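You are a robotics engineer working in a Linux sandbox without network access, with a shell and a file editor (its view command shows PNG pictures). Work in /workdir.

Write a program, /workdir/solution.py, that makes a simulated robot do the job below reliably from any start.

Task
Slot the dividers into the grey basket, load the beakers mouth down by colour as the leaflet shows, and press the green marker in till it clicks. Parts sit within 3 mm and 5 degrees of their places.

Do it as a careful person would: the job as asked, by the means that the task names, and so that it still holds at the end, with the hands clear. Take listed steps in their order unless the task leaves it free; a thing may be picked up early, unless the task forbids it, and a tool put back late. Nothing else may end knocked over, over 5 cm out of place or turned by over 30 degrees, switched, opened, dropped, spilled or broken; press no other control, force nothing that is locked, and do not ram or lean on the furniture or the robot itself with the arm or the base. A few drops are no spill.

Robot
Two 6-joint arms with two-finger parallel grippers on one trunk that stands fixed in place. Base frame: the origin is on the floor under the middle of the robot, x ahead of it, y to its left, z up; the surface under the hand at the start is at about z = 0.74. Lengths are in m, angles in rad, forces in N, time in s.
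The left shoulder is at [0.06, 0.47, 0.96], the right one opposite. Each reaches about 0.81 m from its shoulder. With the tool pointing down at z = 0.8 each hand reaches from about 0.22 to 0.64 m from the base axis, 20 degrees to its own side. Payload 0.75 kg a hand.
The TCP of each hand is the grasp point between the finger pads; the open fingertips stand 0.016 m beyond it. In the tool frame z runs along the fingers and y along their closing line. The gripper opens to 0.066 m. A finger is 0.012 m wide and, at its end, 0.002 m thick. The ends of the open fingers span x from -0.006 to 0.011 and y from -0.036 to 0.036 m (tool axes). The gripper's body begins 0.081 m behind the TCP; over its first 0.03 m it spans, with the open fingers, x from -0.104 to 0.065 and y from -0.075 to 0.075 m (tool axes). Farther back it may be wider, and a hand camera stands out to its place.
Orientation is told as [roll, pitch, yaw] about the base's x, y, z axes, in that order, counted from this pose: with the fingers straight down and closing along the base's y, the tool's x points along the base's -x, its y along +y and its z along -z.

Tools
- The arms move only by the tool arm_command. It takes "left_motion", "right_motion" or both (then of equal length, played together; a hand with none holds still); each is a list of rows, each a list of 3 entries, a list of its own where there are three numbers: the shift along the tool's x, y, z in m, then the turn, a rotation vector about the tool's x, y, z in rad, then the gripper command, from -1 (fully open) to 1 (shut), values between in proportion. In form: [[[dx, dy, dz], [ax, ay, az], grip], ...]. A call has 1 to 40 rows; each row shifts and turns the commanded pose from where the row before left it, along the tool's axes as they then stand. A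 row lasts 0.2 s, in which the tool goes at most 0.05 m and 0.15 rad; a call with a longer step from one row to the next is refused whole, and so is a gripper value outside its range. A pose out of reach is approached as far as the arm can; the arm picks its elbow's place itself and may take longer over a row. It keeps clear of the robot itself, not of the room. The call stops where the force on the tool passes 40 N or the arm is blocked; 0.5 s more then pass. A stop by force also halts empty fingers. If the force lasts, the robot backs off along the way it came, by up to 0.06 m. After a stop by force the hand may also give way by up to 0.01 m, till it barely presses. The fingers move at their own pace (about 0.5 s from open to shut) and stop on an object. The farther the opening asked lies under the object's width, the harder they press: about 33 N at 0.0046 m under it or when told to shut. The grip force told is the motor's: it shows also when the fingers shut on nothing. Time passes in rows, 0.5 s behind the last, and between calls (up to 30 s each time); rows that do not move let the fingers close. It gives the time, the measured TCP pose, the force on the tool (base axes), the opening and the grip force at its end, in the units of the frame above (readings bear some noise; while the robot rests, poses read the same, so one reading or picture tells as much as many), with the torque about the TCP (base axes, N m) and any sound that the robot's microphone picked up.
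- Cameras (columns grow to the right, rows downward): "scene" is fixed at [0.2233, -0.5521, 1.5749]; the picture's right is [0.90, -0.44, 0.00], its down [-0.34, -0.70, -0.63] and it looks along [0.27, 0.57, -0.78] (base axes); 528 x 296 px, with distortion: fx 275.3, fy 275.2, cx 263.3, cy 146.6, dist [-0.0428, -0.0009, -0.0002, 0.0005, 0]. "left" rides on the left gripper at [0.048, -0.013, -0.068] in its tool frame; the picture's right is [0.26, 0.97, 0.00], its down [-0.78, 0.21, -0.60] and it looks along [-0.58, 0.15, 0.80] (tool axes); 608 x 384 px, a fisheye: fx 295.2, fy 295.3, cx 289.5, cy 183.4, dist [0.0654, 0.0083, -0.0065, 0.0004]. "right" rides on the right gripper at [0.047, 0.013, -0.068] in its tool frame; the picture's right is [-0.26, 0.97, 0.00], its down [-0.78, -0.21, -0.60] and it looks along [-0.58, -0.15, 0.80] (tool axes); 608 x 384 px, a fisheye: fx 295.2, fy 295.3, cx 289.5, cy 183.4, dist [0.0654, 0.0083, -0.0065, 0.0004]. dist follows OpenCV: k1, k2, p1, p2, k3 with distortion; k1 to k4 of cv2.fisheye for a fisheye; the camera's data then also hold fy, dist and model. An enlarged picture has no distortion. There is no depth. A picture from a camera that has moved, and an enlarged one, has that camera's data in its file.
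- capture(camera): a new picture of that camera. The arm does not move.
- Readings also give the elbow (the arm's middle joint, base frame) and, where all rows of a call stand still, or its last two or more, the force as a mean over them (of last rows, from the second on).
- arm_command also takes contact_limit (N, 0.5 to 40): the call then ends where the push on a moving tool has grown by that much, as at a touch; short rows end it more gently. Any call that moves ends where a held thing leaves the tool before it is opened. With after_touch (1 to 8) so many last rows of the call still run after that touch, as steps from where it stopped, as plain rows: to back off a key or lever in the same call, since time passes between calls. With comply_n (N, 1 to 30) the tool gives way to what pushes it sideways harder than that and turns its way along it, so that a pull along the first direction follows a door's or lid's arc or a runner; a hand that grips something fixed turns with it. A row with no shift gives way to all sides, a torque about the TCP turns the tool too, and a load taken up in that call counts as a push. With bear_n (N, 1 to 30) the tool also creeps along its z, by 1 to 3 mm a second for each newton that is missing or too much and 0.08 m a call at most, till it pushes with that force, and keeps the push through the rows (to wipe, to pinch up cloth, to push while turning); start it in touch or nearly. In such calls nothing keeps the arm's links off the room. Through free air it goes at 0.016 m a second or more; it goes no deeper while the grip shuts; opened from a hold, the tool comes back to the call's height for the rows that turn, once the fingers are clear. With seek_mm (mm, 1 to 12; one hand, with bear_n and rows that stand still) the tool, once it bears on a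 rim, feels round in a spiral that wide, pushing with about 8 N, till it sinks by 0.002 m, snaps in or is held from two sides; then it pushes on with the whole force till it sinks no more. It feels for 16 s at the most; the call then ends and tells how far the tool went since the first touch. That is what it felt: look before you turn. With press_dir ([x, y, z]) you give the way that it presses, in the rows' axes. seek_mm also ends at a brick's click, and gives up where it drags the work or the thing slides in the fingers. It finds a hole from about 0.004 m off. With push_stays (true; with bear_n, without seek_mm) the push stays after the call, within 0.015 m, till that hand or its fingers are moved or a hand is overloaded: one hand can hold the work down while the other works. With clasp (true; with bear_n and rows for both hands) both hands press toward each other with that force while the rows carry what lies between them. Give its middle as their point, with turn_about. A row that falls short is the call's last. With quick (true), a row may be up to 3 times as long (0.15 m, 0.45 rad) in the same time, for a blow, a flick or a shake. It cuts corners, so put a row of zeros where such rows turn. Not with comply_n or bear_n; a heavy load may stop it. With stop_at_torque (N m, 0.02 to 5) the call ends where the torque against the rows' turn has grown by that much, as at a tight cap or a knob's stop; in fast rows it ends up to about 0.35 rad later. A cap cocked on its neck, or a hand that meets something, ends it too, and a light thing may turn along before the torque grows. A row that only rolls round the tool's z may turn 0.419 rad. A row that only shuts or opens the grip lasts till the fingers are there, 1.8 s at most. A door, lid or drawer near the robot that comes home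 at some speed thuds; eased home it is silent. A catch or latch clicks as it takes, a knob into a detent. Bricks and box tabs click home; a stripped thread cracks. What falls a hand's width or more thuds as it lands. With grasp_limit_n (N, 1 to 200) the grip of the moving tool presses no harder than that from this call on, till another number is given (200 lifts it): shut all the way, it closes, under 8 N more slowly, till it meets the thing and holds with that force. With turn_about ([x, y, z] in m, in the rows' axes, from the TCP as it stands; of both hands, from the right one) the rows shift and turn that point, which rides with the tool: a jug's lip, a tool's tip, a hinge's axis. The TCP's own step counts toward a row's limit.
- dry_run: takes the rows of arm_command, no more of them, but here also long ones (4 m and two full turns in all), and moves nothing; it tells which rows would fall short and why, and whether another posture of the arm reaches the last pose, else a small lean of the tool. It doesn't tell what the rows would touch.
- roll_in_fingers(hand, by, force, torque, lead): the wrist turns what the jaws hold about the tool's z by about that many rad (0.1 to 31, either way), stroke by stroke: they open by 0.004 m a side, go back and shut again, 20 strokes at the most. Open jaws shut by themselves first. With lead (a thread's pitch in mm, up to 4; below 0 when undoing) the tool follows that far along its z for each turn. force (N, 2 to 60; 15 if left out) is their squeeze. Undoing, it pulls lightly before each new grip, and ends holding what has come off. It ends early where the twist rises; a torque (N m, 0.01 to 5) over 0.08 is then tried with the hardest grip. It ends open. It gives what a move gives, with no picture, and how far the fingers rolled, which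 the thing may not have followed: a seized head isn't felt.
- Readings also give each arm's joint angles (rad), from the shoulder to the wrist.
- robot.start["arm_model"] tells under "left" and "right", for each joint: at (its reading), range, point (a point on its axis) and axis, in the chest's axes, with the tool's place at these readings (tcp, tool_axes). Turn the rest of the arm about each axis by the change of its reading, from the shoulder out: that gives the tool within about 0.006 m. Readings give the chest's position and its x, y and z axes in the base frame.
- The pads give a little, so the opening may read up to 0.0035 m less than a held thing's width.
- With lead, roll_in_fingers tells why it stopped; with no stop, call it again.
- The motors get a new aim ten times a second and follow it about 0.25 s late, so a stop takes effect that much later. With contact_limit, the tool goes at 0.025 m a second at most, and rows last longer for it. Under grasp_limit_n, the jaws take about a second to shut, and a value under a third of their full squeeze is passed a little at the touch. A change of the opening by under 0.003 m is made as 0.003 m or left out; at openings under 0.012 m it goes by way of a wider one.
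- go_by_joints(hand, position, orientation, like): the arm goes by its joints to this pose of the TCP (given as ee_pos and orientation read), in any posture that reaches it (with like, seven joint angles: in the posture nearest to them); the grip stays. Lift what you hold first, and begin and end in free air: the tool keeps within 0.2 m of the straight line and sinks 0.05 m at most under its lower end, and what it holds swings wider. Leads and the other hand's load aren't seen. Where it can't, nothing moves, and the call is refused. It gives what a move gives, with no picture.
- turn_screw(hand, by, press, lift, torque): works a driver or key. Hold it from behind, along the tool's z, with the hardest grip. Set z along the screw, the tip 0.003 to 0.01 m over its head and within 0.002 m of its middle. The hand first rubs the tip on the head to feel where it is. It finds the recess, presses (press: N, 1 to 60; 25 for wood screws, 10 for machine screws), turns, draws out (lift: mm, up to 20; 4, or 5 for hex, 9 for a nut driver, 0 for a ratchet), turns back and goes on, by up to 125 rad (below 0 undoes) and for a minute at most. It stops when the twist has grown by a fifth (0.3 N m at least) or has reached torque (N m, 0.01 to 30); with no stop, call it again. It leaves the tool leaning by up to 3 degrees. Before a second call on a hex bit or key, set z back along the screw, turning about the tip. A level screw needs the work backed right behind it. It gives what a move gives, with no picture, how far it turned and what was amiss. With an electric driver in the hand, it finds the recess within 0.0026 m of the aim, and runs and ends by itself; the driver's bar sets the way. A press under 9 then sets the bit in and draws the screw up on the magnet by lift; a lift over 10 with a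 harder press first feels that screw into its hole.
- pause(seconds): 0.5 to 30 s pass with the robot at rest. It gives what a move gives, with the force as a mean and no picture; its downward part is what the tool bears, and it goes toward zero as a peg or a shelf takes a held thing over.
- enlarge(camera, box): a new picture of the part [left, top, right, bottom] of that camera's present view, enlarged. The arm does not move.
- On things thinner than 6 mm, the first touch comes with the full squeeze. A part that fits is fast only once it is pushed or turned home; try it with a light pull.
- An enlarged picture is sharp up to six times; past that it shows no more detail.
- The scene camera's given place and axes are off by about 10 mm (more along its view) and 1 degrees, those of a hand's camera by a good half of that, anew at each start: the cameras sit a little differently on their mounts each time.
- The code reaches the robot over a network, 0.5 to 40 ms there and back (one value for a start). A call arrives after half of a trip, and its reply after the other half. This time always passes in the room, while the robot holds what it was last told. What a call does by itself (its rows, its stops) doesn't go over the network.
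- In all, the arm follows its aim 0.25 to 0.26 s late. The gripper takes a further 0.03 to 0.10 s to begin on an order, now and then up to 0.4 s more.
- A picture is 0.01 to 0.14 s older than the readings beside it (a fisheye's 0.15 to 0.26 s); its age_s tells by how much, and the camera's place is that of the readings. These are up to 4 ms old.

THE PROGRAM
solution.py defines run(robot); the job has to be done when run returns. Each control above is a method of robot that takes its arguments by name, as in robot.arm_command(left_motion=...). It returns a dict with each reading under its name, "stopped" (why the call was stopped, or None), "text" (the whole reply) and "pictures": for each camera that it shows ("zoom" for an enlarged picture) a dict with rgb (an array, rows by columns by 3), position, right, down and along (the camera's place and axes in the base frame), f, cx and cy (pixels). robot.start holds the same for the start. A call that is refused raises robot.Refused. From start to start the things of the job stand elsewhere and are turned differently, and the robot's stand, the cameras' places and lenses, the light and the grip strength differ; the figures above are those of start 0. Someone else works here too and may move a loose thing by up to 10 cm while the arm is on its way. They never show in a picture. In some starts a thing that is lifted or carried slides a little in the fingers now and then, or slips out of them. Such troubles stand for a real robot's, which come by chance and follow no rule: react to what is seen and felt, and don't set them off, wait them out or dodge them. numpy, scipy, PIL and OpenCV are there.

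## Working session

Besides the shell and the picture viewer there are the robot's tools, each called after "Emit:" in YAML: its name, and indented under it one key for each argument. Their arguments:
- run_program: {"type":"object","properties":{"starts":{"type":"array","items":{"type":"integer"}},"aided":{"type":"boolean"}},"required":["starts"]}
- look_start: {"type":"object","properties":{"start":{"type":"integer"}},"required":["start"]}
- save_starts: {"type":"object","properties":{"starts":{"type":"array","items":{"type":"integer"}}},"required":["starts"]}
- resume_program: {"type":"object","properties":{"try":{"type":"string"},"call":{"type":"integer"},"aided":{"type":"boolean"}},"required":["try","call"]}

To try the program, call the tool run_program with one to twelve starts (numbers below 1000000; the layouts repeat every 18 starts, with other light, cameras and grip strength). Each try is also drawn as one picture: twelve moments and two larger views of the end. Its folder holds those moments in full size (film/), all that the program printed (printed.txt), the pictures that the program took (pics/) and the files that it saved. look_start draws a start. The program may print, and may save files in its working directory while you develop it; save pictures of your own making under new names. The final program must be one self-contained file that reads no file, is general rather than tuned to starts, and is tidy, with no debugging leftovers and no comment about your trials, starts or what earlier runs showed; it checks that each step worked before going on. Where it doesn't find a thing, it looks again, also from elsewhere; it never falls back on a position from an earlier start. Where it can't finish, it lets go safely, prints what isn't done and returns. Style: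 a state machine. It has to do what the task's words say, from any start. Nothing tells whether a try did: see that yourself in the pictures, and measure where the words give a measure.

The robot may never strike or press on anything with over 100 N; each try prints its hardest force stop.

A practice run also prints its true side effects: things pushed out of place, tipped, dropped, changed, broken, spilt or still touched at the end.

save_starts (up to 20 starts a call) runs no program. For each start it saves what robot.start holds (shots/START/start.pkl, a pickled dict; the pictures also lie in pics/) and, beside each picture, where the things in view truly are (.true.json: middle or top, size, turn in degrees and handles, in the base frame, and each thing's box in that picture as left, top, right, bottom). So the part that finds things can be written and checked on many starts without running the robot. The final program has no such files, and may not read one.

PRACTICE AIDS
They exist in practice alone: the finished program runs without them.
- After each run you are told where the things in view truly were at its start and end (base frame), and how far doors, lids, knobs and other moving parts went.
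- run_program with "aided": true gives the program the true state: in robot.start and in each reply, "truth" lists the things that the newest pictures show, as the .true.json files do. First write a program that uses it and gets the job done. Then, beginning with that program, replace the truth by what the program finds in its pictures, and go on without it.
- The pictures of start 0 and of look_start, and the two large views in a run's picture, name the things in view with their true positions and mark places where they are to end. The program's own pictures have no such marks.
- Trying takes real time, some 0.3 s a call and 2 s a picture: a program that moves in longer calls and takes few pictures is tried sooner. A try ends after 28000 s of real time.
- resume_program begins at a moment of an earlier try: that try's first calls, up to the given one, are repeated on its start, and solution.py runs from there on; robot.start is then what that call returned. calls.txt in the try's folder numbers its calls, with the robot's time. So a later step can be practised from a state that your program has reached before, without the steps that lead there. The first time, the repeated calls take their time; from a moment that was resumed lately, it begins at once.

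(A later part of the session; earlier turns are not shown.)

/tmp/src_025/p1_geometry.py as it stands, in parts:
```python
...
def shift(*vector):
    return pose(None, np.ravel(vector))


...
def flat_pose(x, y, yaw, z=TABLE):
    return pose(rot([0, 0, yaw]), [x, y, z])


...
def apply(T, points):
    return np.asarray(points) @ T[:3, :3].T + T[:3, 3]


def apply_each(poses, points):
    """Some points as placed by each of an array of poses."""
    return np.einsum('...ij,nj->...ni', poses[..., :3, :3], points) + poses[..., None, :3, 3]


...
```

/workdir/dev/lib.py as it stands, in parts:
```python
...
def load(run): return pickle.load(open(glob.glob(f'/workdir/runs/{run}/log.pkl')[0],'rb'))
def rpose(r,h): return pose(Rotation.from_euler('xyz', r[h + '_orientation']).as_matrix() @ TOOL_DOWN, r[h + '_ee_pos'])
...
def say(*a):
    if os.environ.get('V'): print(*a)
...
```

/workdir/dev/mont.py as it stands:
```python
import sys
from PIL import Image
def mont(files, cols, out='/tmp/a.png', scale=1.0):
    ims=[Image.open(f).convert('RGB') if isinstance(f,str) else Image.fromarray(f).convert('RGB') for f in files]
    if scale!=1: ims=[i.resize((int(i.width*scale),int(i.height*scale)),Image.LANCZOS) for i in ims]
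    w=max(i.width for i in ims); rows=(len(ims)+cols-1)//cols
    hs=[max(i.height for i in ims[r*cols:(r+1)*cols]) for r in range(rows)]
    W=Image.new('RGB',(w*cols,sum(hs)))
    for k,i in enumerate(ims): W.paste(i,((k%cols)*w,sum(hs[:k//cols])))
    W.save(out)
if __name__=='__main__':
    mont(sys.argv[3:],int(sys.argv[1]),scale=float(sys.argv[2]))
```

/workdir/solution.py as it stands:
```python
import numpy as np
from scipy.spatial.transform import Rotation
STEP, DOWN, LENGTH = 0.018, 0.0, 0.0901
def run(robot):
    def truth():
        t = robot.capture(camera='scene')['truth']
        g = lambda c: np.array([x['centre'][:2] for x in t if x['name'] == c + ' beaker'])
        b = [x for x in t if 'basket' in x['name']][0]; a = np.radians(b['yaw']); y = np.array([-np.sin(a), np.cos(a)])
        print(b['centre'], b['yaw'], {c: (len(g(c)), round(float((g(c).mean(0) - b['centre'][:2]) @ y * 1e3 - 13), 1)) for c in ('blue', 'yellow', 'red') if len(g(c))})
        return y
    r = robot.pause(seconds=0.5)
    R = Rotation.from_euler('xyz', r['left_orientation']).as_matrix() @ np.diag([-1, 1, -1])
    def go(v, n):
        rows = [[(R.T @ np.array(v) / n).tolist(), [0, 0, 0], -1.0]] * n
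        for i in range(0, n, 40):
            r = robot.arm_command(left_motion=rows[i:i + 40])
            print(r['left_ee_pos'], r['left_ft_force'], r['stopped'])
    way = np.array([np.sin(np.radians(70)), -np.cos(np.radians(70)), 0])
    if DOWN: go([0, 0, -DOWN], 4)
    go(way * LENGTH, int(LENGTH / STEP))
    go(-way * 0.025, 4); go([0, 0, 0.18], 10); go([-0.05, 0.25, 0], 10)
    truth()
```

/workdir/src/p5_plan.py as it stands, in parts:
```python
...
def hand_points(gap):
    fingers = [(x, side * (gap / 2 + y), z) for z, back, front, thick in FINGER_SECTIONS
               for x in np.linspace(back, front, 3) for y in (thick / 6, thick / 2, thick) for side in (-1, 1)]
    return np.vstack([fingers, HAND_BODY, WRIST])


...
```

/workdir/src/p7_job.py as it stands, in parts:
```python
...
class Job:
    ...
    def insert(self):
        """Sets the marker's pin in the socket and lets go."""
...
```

```bash
cd /workdir/dev; grep -l "robot's body" ../runs/*/say.txt; grep -h "stopped in row\|out of reach" ../runs/024_start75/say.txt | cut -c1-200; python3 - <<'EOF'
from lib import *
import subprocess
for f in subprocess.getoutput("grep -l \"robot's body\" ../runs/*/say.txt").split():
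    log=load(f.split('/')[2])
    for e in log:
        if e[0]=='call' and "robot's body" in e[3]['text']:
            h='left' if 'left_motion' in e[2] else 'right'; T=rpose(e[3],h); P=apply(T,hand_points(0.05)); k=P[:,0].argmin()
            print(f.split('/')[2],e[3]['clock'],h,e[3][h+'_ee_pos'],e[3][h+'_orientation'],'min x pt',P[k]*1e3, 'wrist',apply(T,[0,0,-0.2])*1e3)
EOF
```

```text
../runs/012_start10/say.txt
../runs/012_start17/say.txt
../runs/012_start4/say.txt
../runs/022_start56/say.txt
../runs/024_start75/say.txt
../runs/027_start110/say.txt
1120.9   [right stopped in row 6 (right hand): the held thing left the tool; the commanded pose is now the measured one]
1163.9   [right right hand out of reach, approached as far as the arm can: row 9 (row 9: the arm would meet the robot's body; short by 0.014 m and 0.0 rad)]
1192.9   [right right hand out of reach, approached as far as the arm can: row 8 (row 8: the arm would meet the robot's body; short by 0.015 m and 0.0 rad)]
1228.5   [right right hand out of reach, approached as far as the arm can: row 1 (row 1: the arm would meet the robot's body; short by 0.006 m and 0.017 rad)]
1229.2   [right right hand out of reach, approached as far as the arm can: row 1 (row 1: the arm would meet the robot's body; short by 0.01 m and 0.035 rad)]
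1229.9   [right right hand out of reach, approached as far as the arm can: row 1 (row 1: the arm would meet the robot's body; short by 0.01 m and 0.035 rad)]
1230.7   [right right hand out of reach, approached as far as the arm can: row 1 (row 1: the arm would meet the robot's body; short by 0.01 m and 0.035 rad)]
1231.4   [right right hand out of reach, approached as far as the arm can: row 1 (row 1: the arm would meet the robot's body; short by 0.01 m and 0.035 rad)]
012_start10 109.8 right [-0.0073, -0.3735, 0.9349] [-0.117, -0.735, 0.372] min x pt [-169.8  -376.28 1052.87] wrist [-139.88 -400.17 1082.25]
012_start17 110.5 right [-0.0001, -0.3622, 0.9389] [0.023, -0.822, 0.326] min x pt [-167.24 -387.62 1047.28] wrist [-137.38 -413.46 1075.02]
012_start4 119.0 right [-0.047, -0.5188, 0.9506] [-0.344, -0.595, 1.595] min x pt [-155.65 -615.28 1089.22] wrist [-111.88 -625.94 1106.53]
022_start56 704.6 left [0.2739, -0.0594, 0.8128] [-0.017, -0.708, 0.005] min x pt [110.63 -56.9  929.7 ] wrist [143.84 -56.65 964.71]
022_start56 725.7 left [0.2753, -0.0591, 0.8144] [-0.028, -0.711, 0.023] min x pt [111.64 -57.4  930.77] wrist [144.74 -56.5  965.88]
022_start56 746.3 left [0.2747, -0.0596, 0.8121] [-0.023, -0.705, 0.021] min x pt [111.75 -58.54 929.47] wrist [145.06 -57.72 964.38]
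022_start56 767.4 left [0.2747, -0.0599, 0.8134] [-0.029, -0.707, 0.021] min x pt [111.51 -57.67 930.42] wrist [144.75 -56.83 965.4 ]
022_start56 787.7 left [0.2736, -0.0588, 0.8124] [-0.014, -0.698, 0.016] min x pt [111.49 -58.66 930.93] wrist [145.05 -58.06 965.61]
022_start56 807.2 left [0.2778, -0.0563, 0.8104] [-0.014, -0.703, 0.022] min x pt [115.1  -57.15 928.12] wrist [148.48 -56.34 962.97]
022_start56 827.3 left [0.2773, -0.0581, 0.8127] [-0.026, -0.7, 0.029] min x pt [114.93 -57.74 930.87] wrist [148.4  -56.64 965.62]
022_start56 848.5 left [0.2781, -0.055, 0.8092] [-0.012, -0.702, 0.024] min x pt [115.53 -56.56 927.09] wrist [148.94 -55.7  961.9 ]
022_start56 868.1 left [0.2789, -0.0568, 0.808] [-0.021, -0.702, 0.033] min x pt [116.31 -58.07 925.86] wrist [149.71 -56.86 960.68]
022_start56 888.8 left [0.2804, -0.0592, 0.8003] [-0.045, -0.705, 0.047] min x pt [117.37 -58.09 917.56] wrist [150.64 -56.3  952.47]
022_start56 889.5 left [0.2804, -0.0593, 0.8003] [-0.045, -0.705, 0.047] min x pt [117.37 -58.19 917.56] wrist [150.64 -56.4  952.47]
022_start56 890.3 left [0.2803, -0.0594, 0.8003] [-0.045, -0.705, 0.047] min x pt [117.27 -58.29 917.56] wrist [150.54 -56.5  952.47]
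022_start56 891.0 left [0.2804, -0.0594, 0.8001] [-0.045, -0.705, 0.047] min x pt [117.37 -58.29 917.36] wrist [150.64 -56.5  952.27]
022_start56 911.8 left [0.2805, -0.0582, 0.794] [-0.037, -0.7, 0.045] min x pt [118.09 -58.29 912.12] wrist [151.54 -56.6  946.86]
022_start56 914.4 left [0.2746, -0.0617, 0.8001] [-0.045, -0.702, 0.035] min x pt [111.95 -58.62 917.85] wrist [145.35 -57.22 952.66]
022_start56 938.1 left [0.2765, -0.0567, 0.7959] [-0.019, -0.702, 0.017] min x pt [113.91 -55.76 913.77] wrist [147.33 -55.1  948.58]
022_start56 962.3 left [0.2755, -0.0589, 0.798] [-0.033, -0.7, 0.023] min x pt [113.13 -56.2  916.14] wrist [146.61 -55.26 950.89]
022_start56 985.8 left [0.2779, -0.0579, 0.7976] [-0.037, -0.707, 0.029] min x pt [114.69 -55.42 914.58] wrist [147.92 -54.27 949.56]
022_start56 1006.1 left [0.2803, -0.0588, 0.7968] [-0.042, -0.702, 0.039] min x pt [117.64 -56.95 914.57] wrist [151.04 -55.44 949.38]
022_start56 1006.8 left [0.2803, -0.0589, 0.7968] [-0.042, -0.702, 0.039] min x pt [117.64 -57.05 914.57] wrist [151.04 -55.54 949.38]
022_start56 1007.5 left [0.2803, -0.0589, 0.7968] [-0.042, -0.702, 0.039] min x pt [117.64 -57.05 914.57] wrist [151.04 -55.54 949.38]
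022_start56 1008.3 left [0.2802, -0.0589, 0.7968] [-0.042, -0.702, 0.039] min x pt [117.54 -57.05 914.57] wrist [150.94 -55.54 949.38]
022_start56 1030.4 left [0.278, -0.057, 0.7974] [-0.038, -0.696, 0.035] min x pt [116.07 -55.26 916.16] wrist [149.67 -53.89 950.77]
022_start56 1031.2 left [0.2781, -0.057, 0.7975] [-0.038, -0.696, 0.035] min x pt [116.17 -55.26 916.26] wrist [149.77 -53.89 950.87]
022_start56 1031.9 left [0.278, -0.057, 0.7976] [-0.038, -0.696, 0.035] min x pt [116.07 -55.26 916.36] wrist [149.67 -53.89 950.97]
022_start56 1055.9 left [0.2784, -0.0585, 0.7982] [-0.038, -0.698, 0.029] min x pt [116.25 -55.79 916.64] wrist [149.79 -54.63 951.32]
022_start56 1080.3 left [0.28, -0.0559, 0.7642] [-0.023, -0.695, 0.03] min x pt [118.23 -56.27 883.19] wrist [151.88 -55.14 917.77]
022_start56 1081.0 left [0.2799, -0.0559, 0.7639] [-0.023, -0.695, 0.028] min x pt [118.13 -55.94 882.89] wrist [151.78 -54.89 917.47]
022_start56 1081.8 left [0.2798, -0.0559, 0.7639] [-0.023, -0.695, 0.028] min x pt [118.03 -55.94 882.89] wrist [151.68 -54.89 917.47]
022_start56 1082.5 left [0.2797, -0.0558, 0.7638] [-0.021, -0.695, 0.028] min x pt [117.93 -56.23 882.8 ] wrist [151.58 -55.19 917.38]
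022_start56 1083.2 left [0.2797, -0.0557, 0.7638] [-0.021, -0.695, 0.028] min x pt [117.93 -56.13 882.8 ] wrist [151.58 -55.09 917.38]
022_start56 1084.0 left [0.2796, -0.0557, 0.7638] [-0.021, -0.695, 0.028] min x pt [117.83 -56.13 882.8 ] wrist [151.48 -55.09 917.38]
022_start56 1084.7 left [0.2796, -0.0557, 0.7638] [-0.021, -0.695, 0.027] min x pt [117.83 -55.97 882.8 ] wrist [151.48 -54.96 917.38]
022_start56 1086.5 left [0.2795, -0.0556, 0.7637] [-0.021, -0.695, 0.027] min x pt [117.73 -55.87 882.7 ] wrist [151.38 -54.86 917.28]
022_start56 1088.3 left [0.2795, -0.0555, 0.7638] [-0.021, -0.695, 0.027] min x pt [117.73 -55.77 882.8 ] wrist [151.38 -54.76 917.38]
022_start56 1090.1 left [0.2794, -0.0554, 0.7638] [-0.021, -0.695, 0.027] min x pt [117.63 -55.67 882.8 ] wrist [151.28 -54.66 917.38]
022_start56 1091.9 left [0.2794, -0.0555, 0.764] [-0.021, -0.695, 0.027] min x pt [117.63 -55.77 883.  ] wrist [151.28 -54.76 917.58]
022_start56 1093.7 left [0.2793, -0.0556, 0.7642] [-0.021, -0.695, 0.027] min x pt [117.53 -55.87 883.2 ] wrist [151.18 -54.86 917.78]
022_start56 1095.5 left [0.2793, -0.0556, 0.7643] [-0.021, -0.695, 0.027] min x pt [117.53 -55.87 883.3 ] wrist [151.18 -54.86 917.88]
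022_start56 1097.3 left [0.2792, -0.0559, 0.7645] [-0.021, -0.695, 0.027] min x pt [117.43 -56.17 883.5 ] wrist [151.08 -55.16 918.08]
022_start56 1099.1 left [0.2792, -0.056, 0.7646] [-0.022, -0.695, 0.026] min x pt [117.43 -55.92 883.6 ] wrist [151.08 -54.93 918.17]
022_start56 1100.9 left [0.2792, -0.056, 0.7648] [-0.022, -0.695, 0.026] min x pt [117.43 -55.92 883.8 ] wrist [151.08 -54.93 918.37]
022_start56 1102.7 left [0.2792, -0.0561, 0.7649] [-0.022, -0.695, 0.026] min x pt [117.43 -56.02 883.9 ] wrist [151.08 -55.03 918.47]
022_start56 1104.5 left [0.2792, -0.0559, 0.7651] [-0.022, -0.695, 0.026] min x pt [117.43 -55.82 884.1 ] wrist [151.08 -54.83 918.67]
022_start56 1106.3 left [0.2792, -0.056, 0.7653] [-0.022, -0.695, 0.026] min x pt [117.43 -55.92 884.3 ] wrist [151.08 -54.93 918.87]
022_start56 1108.1 left [0.2792, -0.056, 0.7654] [-0.022, -0.695, 0.026] min x pt [117.43 -55.92 884.4 ] wrist [151.08 -54.93 918.97]
022_start56 1110.0 left [0.2792, -0.0561, 0.7655] [-0.023, -0.696, 0.026] min x pt [117.31 -55.82 884.33] wrist [150.93 -54.83 918.94]
022_start56 1111.8 left [0.2792, -0.0561, 0.7656] [-0.025, -0.696, 0.026] min x pt [117.31 -55.43 884.42] wrist [150.92 -54.43 919.03]
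022_start56 1113.6 left [0.2791, -0.0563, 0.7656] [-0.025, -0.696, 0.026] min x pt [117.21 -55.63 884.42] wrist [150.82 -54.63 919.03]
022_start56 1115.4 left [0.2792, -0.0564, 0.7657] [-0.025, -0.696, 0.026] min x pt [117.31 -55.73 884.52] wrist [150.92 -54.73 919.13]
022_start56 1117.2 left [0.2792, -0.0564, 0.7658] [-0.025, -0.696, 0.026] min x pt [117.31 -55.73 884.62] wrist [150.92 -54.73 919.23]
022_start56 1119.0 left [0.2792, -0.0565, 0.7659] [-0.025, -0.696, 0.026] min x pt [117.31 -55.83 884.72] wrist [150.92 -54.83 919.33]
022_start56 1120.8 left [0.2792, -0.0565, 0.766] [-0.025, -0.696, 0.026] min x pt [117.31 -55.83 884.82] wrist [150.92 -54.83 919.43]
022_start56 1121.5 left [0.2792, -0.0565, 0.7661] [-0.025, -0.696, 0.026] min x pt [117.31 -55.83 884.92] wrist [150.92 -54.83 919.53]
024_start75 1163.9 right [0.263, -0.3414, 0.8439] [0.058, 0.778, 2.365] min x pt [ 131.48 -243.84  960.15] wrist [ 171.17 -234.92  986.12]
024_start75 1192.9 right [0.2626, -0.3418, 0.8582] [-0.237, 0.855, 2.145] min x pt [ 109.94 -250.85  951.75] wrist [ 143.49 -244.14  985.78]
024_start75 1228.5 right [0.2691, -0.3429, 0.7713] [-0.047, -0.581, -0.811] min x pt [ 157.38 -261.23  916.83] wrist [ 200.39 -256.93  938.3 ]
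024_start75 1229.2 right [0.269, -0.343, 0.7713] [-0.047, -0.581, -0.811] min x pt [ 157.28 -261.33  916.83] wrist [ 200.29 -257.03  938.3 ]
024_start75 1229.9 right [0.2689, -0.3431, 0.7712] [-0.047, -0.581, -0.811] min x pt [ 157.18 -261.43  916.73] wrist [ 200.19 -257.13  938.2 ]
024_start75 1230.7 right [0.2688, -0.3432, 0.7712] [-0.049, -0.581, -0.811] min x pt [ 157.35 -261.24  916.77] wrist [ 200.38 -256.97  938.18]
024_start75 1231.4 right [0.2687, -0.3432, 0.7712] [-0.049, -0.581, -0.809] min x pt [ 157.08 -261.46  916.77] wrist [ 200.11 -257.1   938.18]
027_start110 605.4 right [0.2828, -0.0531, 0.7853] [-0.082, 0.353, 3.016] min x pt [149.12 -72.36 837.91] wrist [212.38 -60.72 972.34]
```

View /workdir/start0/pics/000_scene.png

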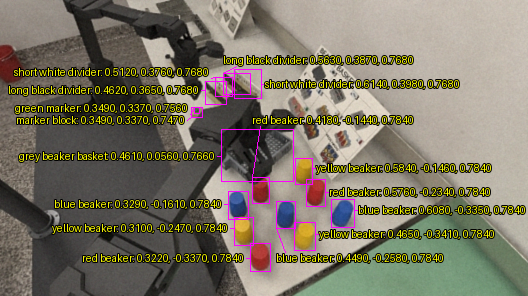

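```bash
cd /workdir/dev; python3 - <<'EOF'
from lib import *
ok=[];bad=[]
HP=hand_points(0.05)
for f in sorted(glob.glob('../runs/02[1247]_*/log.pkl')):
    log=pickle.load(open(f,'rb'))
    for e in log:
        if e[0]=='call' and e[1]=='arm_command':
            h='left' if 'left_motion' in e[2] else 'right'; T=rpose(e[3],h); P=apply(T,HP); k=P[:,0].argmin()
            r=np.hypot(P[:,0],P[:,1]).min(); s=np.hypot(P[:,0]-0.06,np.abs(P[:,1])-0.47).min()
            (bad if "robot's body" in e[3]['text'] else ok).append((*P[k],r,s,*T[:3,3],np.arccos(-T[2,2])))
ok=np.array(ok)*1e3; bad=np.array(bad)*1e3
np.set_printoptions(precision=0)
print('bad'); print(np.unique(np.round(bad/10)*10,axis=0)[::3])
for y in np.arange(0,560,70):
    for z in ((700,880),(880,980),(980,1300)):
        m=(np.abs(ok[:,1])>=y)&(np.abs(ok[:,1])<y+70)&(ok[:,2]>z[0])&(ok[:,2]<=z[1])
        if m.any(): o=ok[m]; print(y,z,m.sum(),o[o[:,0].argmin()], 'n<170:',(o[:,0]<170).sum())
EOF
```

```text
bad
[[ 110. -250.  950.  260.  150.  260. -340.  860.  880.]
 [ 110.  -60.  920.  120.  360.  270.  -60.  800.  700.]
 [ 110.  -60.  930.  120.  360.  270.  -60.  810.  710.]
 [ 120.  -60.  880.  130.  370.  280.  -60.  760.  700.]
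 [ 120.  -60.  910.  130.  370.  280.  -60.  800.  700.]
 [ 120.  -60.  930.  130.  370.  280.  -60.  810.  700.]
 [ 160. -260.  920.  290.  170.  270. -340.  770.  580.]]
0 (700, 880) 595 [194.  47. 869. 199. 390. 277.  47. 790.  19.] n<170: 0
0 (880, 980) 6804 [109. -55. 913. 121. 364. 272. -57. 796. 705.] n<170: 56
0 (980, 1300) 4320 [  32.  -44. 1079.   52.  364.  188.  -10.  958.  732.] n<170: 103
70 (700, 880) 488 [149. -72. 839. 155. 377. 283. -53. 786. 362.] n<170: 1
70 (880, 980) 3290 [148. -73. 885. 154. 376. 281. -54. 832. 360.] n<170: 4
70 (980, 1300) 2583 [ -39.  -83. 1084.   18.  324.  118.  -44.  966.  756.] n<170: 77
140 (700, 880) 106 [214. 189. 854. 285. 278. 294. 217. 776.  32.] n<170: 0
140 (880, 980) 1178 [185. 144. 966. 219. 305. 280. 140. 789. 280.] n<170: 0
140 (980, 1300) 1652 [  29. -187. 1084.  118.  233.  169. -109.  964.  738.] n<170: 63
210 (700, 880) 145 [224. 273. 863. 309. 236. 296. 251. 776. 266.] n<170: 0
210 (880, 980) 830 [ 155. -262.  940.  288.  166.  266. -344.  794.  580.] n<170: 9
210 (980, 1300) 952 [ 109. -252. 1048.  256.  149.  263. -343.  957.  894.] n<170: 25
280 (700, 880) 450 [219. 331. 878. 372. 198. 298. 344. 804.  49.] n<170: 0
280 (880, 980) 881 [ 215. -297.  927.  337.  221.  292. -296.  851.   40.] n<170: 0
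280 (980, 1300) 877 [ 124.  302. 1164.  256.  159.  241.  231. 1017.  546.] n<170: 5
350 (700, 880) 287 [ 318. -380.  792.  441.  273.  350. -384.  795.  834.] n<170: 0
350 (880, 980) 443 [ 251. -371.  901.  426.  212.  324. -388.  822.   29.] n<170: 0
350 (980, 1300) 461 [ 193. -384. 1195.  412.  140.  265. -420. 1121.   44.] n<170: 0
420 (700, 880) 47 [342. 476. 874. 528. 282. 419. 456. 790.  75.] n<170: 0
420 (880, 980) 72 [ 291. -428.  928.  506.  233.  360. -465.  853.   25.] n<170: 0
420 (980, 1300) 1106 [ 193. -438. 1039.  408.  137.  274. -421.  959.   27.] n<170: 0
490 (700, 880) 69 [318. 532. 868. 565. 262. 397. 500. 791.  53.] n<170: 0
490 (880, 980) 50 [318. 533. 899. 566. 262. 397. 502. 822.  48.] n<170: 0
490 (980, 1300) 1309 [ 211.  549. 1138.  551.  168.  290.  553. 1064.   57.] n<170: 0
```

```bash
cd /workdir; cat > /tmp/e5.py <<'EOF'
import sys; sys.path.insert(0,'/workdir/dev'); from ed import sub
sub('p5','''    """How far the hand stays from the table and the obstacles at each of some poses."""
    points = apply_each(poses, hand_points(gap))
    room = points[..., 2] - TABLE
''','''    """How far the hand stays from the table, the robot's body and the obstacles at each of some poses."""
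    points = apply_each(poses, hand_points(gap))
    room = np.minimum(points[..., 2] - TABLE, points[..., 0] - BODY_FRONT)
''')
sub('p5','RELAY_COST = 3.0\n','BODY_FRONT = 0.165\nRELAY_COST = 3.0\n')
sub('p5','    basket = shift(TABLE * UP)\n','    basket = flat_pose(0.5, 0, 0)\n')
EOF
python3 /tmp/e5.py; grep -n "def flat_pose" -A3 src/p1*.py; sed -n '/^class Round/,/^class Marker/p' src/p3*.py; cat dev/x6.py
```

```text
98:def flat_pose(x, y, yaw, z=TABLE):
99-    return pose(rot([0, 0, yaw]), [x, y, z])
100-
101-
class Round(Part):
    """A solid of revolution, told from its background by its colour.

    Of its profile, pairs of radius and height, every second piece is a plain cone.
    """

    faint, enough, tip_step, creases_within = 0.013, 0.1, 0.04, 0.0
    turns, tilts = np.arange(32) * np.pi / 16, np.arange(19) * 0.05
    least_match, least_count, play = 0.65, 30, (0.0, 0.004)

    def __init__(self, name, colour, T, profile):
        super().__init__(name, T)
        self.colour, self.profile = colour, np.array(profile)
        self.height = self.profile[-1, 1]
        self.middle = self.height / 2 * UP
        self.boxes = [np.array([[-1, -1, 0], [1, 1, 0]]) * self.radius(0) + np.outer([0, self.height], UP)]
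        self.width = 2 * self.radius(self.pinch[2])

    def radius(self, z):
        return np.interp(z, self.profile[:, 1], self.profile[:, 0])

    def image(self, view):
        return np.maximum(view.colours.excess[self.colour], -0.02)

    def edges(self, eye):
        """The outline, where a piece of the surface that faces the eye meets one that does not; from near, also creases."""
        bearing, spread = np.arctan2(eye[1], eye[0]), np.hypot(eye[0], eye[1]) + 1e-9
        corners = np.vstack([[0, 0], self.profile, [0, self.height]])
        normals = unit(np.diff(corners, axis=0))[:, ::-1] * [1, -1]
        bias = (normals * ([0, eye[2]] - corners[:-1])).sum(1)
        angles = (np.arange(96) + 0.5) * np.pi / 48
        facing = (np.outer(normals[:, 0] * spread, np.cos(angles)) + bias[:, None]) / np.linalg.norm(eye)
        edges = Edges()
        for k, (radius, z) in enumerate(self.profile):
            edges.arc(radius, z, bearing + angles[facing[k] * facing[k + 1] < 0], -1)
            if np.linalg.norm(eye) < self.creases_within:
                edges.arc(radius, z, bearing + angles[facing[k:k + 2].min(0) > 0.15], 0, 0.3)
        for k in range(1, len(self.profile), 2):
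            cosine = -bias[k] / (normals[k, 0] * spread)
            for out in heading(bearing + np.arccos(cosine) * np.array([1, -1])) if abs(cosine) < 1 else ():
                edges.line(*(radius * out + z * UP for radius, z in corners[k:k + 2]), corners[1, 0] / 12, bright=-out)
        return edges

    def coloured(self, view, others):
        """How much of the part's top (or middle, if it lies) a view could show, and the share of that which has its colour."""
        ring = self.radius(self.height) * heading(np.arange(12) * np.pi / 6)
        top = np.vstack([0.3 * ring, 0.7 * ring]) + (self.middle if self.toppled else self.height * UP)
        uv = self.probe(view, others, top)
        return len(uv) / len(top), lookup(np.float32(view.colours.mask(self.colour)), uv).mean() if len(uv) else 0.0

    def hides(self, points, eye):
        way = eye - points
        nearest = -(points[:, :2] * way[:, :2]).sum(1) / ((way[:, :2] ** 2).sum(1) + 1e-12)
        ends = (np.array([[0], [self.height]]) - points[:, 2]) / (way[:, 2] + 1e-12)
        first, last = np.maximum(ends.min(0), 0), np.minimum(ends.max(0), 1)
        closest = points + way * np.clip(nearest, first, last)[:, None]
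        return (first < last) & (np.hypot(*closest.T[:2]) < self.radius(closest[:, 2]) + 0.002)

    def clearance(self, points):
        x, y, z = np.moveaxis(apply(inverse(self.T), points), -1, 0)
        return np.maximum(np.hypot(x, y) - self.radius(z), np.maximum(z - self.height, -z))

    def candidates(self, view, floor, count):
        """Rough poses at which the part could stand on a floor, going by colour alone."""
        own = np.float32(view.colours.mask(self.colour))
        covered = np.maximum(own, 0.8 * np.float32(view.colours.vivid > 0.6))
        score = 1.0
        for z, image in ((self.height, own), (self.height / 2, covered), (0, covered)):
            plan = Plan(view, floor + z, step=self.radius(self.height) / 7)
            size = 2 * round(0.9 * self.radius(z) / plan.step) + 1
            disc = np.float32(cv2.getStructuringElement(cv2.MORPH_ELLIPSE, (size, size)))
            unseen = np.float32(~plan.seen) * (0.5 if z == self.height else 0.7)
            score = score * cv2.filter2D(plan.of(image) + unseen, -1, disc / disc.sum())
        score *= cv2.blur(plan.of(own), (4 * size,) * 2) < 0.55 * cv2.blur(np.float32(plan.seen), (4 * size,) * 2)
        return [flat_pose(x, y, 0, floor) for x, y in plan.peaks(score, count, 1.2 * self.radius(self.height), 0.45)]


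class Beaker(Round):
    """A beaker stands mouth down, unless it has fallen."""

    pinch, squeeze, feet, overreach = 0.072 * UP, 20, np.zeros((1, 3)), 0.012
    rings = np.vstack([radius * heading(np.arange(12) * np.pi / 6) + z * UP for radius, z in BEAKER_PROFILE[:4]])
    on_its_side = shift(0.0262 * UP) @ pose(rot([0, -1.622, 0])) @ shift(-0.044 * UP)

    def __init__(self, colour, T):
        super().__init__(colour + ' beaker', colour, T, BEAKER_PROFILE)

    toppled = property(lambda self: lean_of(self.T) > 0.12)
    opening = property(lambda self: OPEN_GAP if self.toppled else 0.062)

    def stray_patch(self, view, others):
        """The pixels of the largest patch of the beaker's colour that none of the others accounts for, or None."""
        mask = np.uint8(view.colours.mask(self.colour) & (view.blocked == 0))
        for other in others:
            if other.name == self.name:
                mask[cv2.dilate(view.outline(apply(inverse(view.pose) @ other.T, self.rings)), np.ones((7, 7))) > 0] = 0
        count, labels = cv2.connectedComponents(cv2.morphologyEx(mask, cv2.MORPH_OPEN, np.ones((5, 5))))
        best, largest = None, self.width ** 2 / 3
        for label in range(1, count):
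            uv = np.argwhere(labels == label)[:, ::-1]
            spot = view.ground(uv.mean(0), TABLE + RIM / 2)
            area = len(uv) * (np.linalg.norm(spot - view.pose[:3, 3]) / view.focal[0]) ** 2
            if view.overlooks(spot) and area > largest:
                best, largest = uv, area
        return best

    def misfits(self, view, patch, poses, others):
        """At each of some poses, the share of a patch that the beaker misses plus that of the beaker which lacks colour."""
        into, eye = np.linalg.inv(poses), view.pose[:3, 3]
        behind = apply_each(into, apply(view.pose, view.rays(patch[::1 + len(patch) // 80])))
        covered = self.hides(behind.reshape(-1, 3), np.repeat(apply_each(into, [eye])[:, 0], behind.shape[1], 0))
        points = apply_each(poses, self.rings * [0.93, 0.93, 0.96] + 0.002 * UP).reshape(-1, 3)
        uv = view.pixels_of(points)
        bare = view.usable(uv) & (lookup(np.float32(view.colours.mask(self.colour)), uv) < 0.5)
        for other in others:
            bare[bare] = ~other.hides(apply(inverse(other.T), points[bare]), apply(inverse(other.T), eye))
        return (~covered).reshape(len(poses), -1).mean(1) + bare.reshape(len(poses), -1).mean(1)

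    def locate_fallen(self, sights, others):
        """Fits the beaker, however it lies, to patches in several views. Gives its pose and the share of edges matched."""
        rays = [unit(view.rays(patch).mean(0)) @ view.pose[:3, :3].T for view, patch in sights]
        across = np.eye(3) - np.einsum('ki,kj->kij', rays, rays)
        centre = np.linalg.solve(across.sum(0), sum(A @ view.pose[:3, 3] for A, (view, _) in zip(across, sights)))
        near = [other for other in others if other.clearance(centre) < 0.15]
        random, poses = np.random.default_rng(0), shift(centre - self.middle)[None]
        for way, angle in ((0.008, 2), (0.007, 0.3), (0.004, 0.15), (0.002, 0.08), (0.001, 0.04)):
            steps = random.normal(size=(1500, 6)) * [way, way, way, angle, angle, 0]
            poses = np.resize(poses, (len(steps), 4, 4)) @ about(self.middle, small_pose(steps))
            poses = poses[np.argsort(sum(self.misfits(view, patch, poses, near) for view, patch in sights))[:40]]
        say('  misfit', [self.misfits(view, patch, poses[:1], near)[0] for view, patch in sights])
        results = []
        for T in poses[0], poses[0] @ about(self.middle, pose(rot([np.pi, 0, 0]))):
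            fits = []
            for doubt, (view, _) in itertools.product((0.005, 0.002), sights):
                prior = sureness(0.008, 0.008, 0.008, 0.15, 0.15, 0.01) + sum(fit.information for fit in fits[-2:]) / 9
                fits.append(self.refine(view, inverse(view.pose) @ T, others, prior, doubt))
                T = view.pose @ fits[-1].T
            results.append((T, np.mean([fit.match for fit in fits[-len(sights):]])))
        say('  fallen', [(round(match, 2), round(lean_of(T), 2)) for T, match in results])
        return max(results, key=lambda result: result[1])


class Marker(Round):


# test harness: lets the first beaker of each colour fall, to practise standing it up again
_set_down = Job.set_down
_dropped = set()
def _dropping_set_down(self):
    scene, arm, part = self.scene, self.move.arm, self.move.part
    if part.colour in _dropped or (part.place[0] < 0.38 and not (part.colour != 'blue' and self.move.seat)) or abs(self.move.grasp[0, 2]) > 0.6:
        return _set_down(self)
    _dropped.add(part.colour)
    rng = np.random.default_rng(int(abs(part.place[0]) * 1e5))
    if part.colour != 'blue' and self.move.seat:
        scene.travel(arm, self.move.end @ self.move.grasp, 0.11)
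        arm.line(shift(0.022 * heading(np.array(rng.uniform(0, 6.3)))) @ arm.tool)
    else:
        arm.hoist(arm.tool, 0.025)
        for _ in range(50):
            goal = about(apply(arm.tool, PINCH), pose(rot(0.62 * heading(np.array(rng.uniform(0, 6.3)))))) @ arm.tool
            if arm.chain.slack(goal) > 0 and hand_room(goal[None], 0.06, [p for p in scene.parts if p is not part])[0] > 0.005:
                arm.line(goal); break
    say('TROUBLE', 'test drop')
    arm.grip = -1.0
    try:
        arm._send(arm._rows(np.eye(4)) * 3)
    except Slipped:
        pass
    arm.wait(1.0); arm.load = None
    self.last_seen = part.place; scene.things.remove(part)
    return State.RECOVER
Job.set_down = _dropping_set_down
```

```bash
cd /workdir && ls && wc -l src/*.py && cat build.sh
```

```text
build.sh
dev
pics
runs
shots
solution.py
src
start0
   158 src/p1_geometry.py
   374 src/p2_vision.py
   523 src/p3_parts.py
   422 src/p4_arm.py
   353 src/p5_plan.py
   449 src/p6_scene.py
   543 src/p7_job.py
  2822 total
#!/bin/bash
# build.sh            -> final program;  build.sh dev [extra.py] -> with logging (and another run())
cd /workdir
if [ "$1" = dev ]; then cat src/p*.py $2 dev/wrap.py > solution.py
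else cat src/p*.py | grep -v -E '^\s*(say|note)\(' > solution.py; fi
python3 -m py_compile solution.py && rm -rf __pycache__ && wc -l solution.py
```

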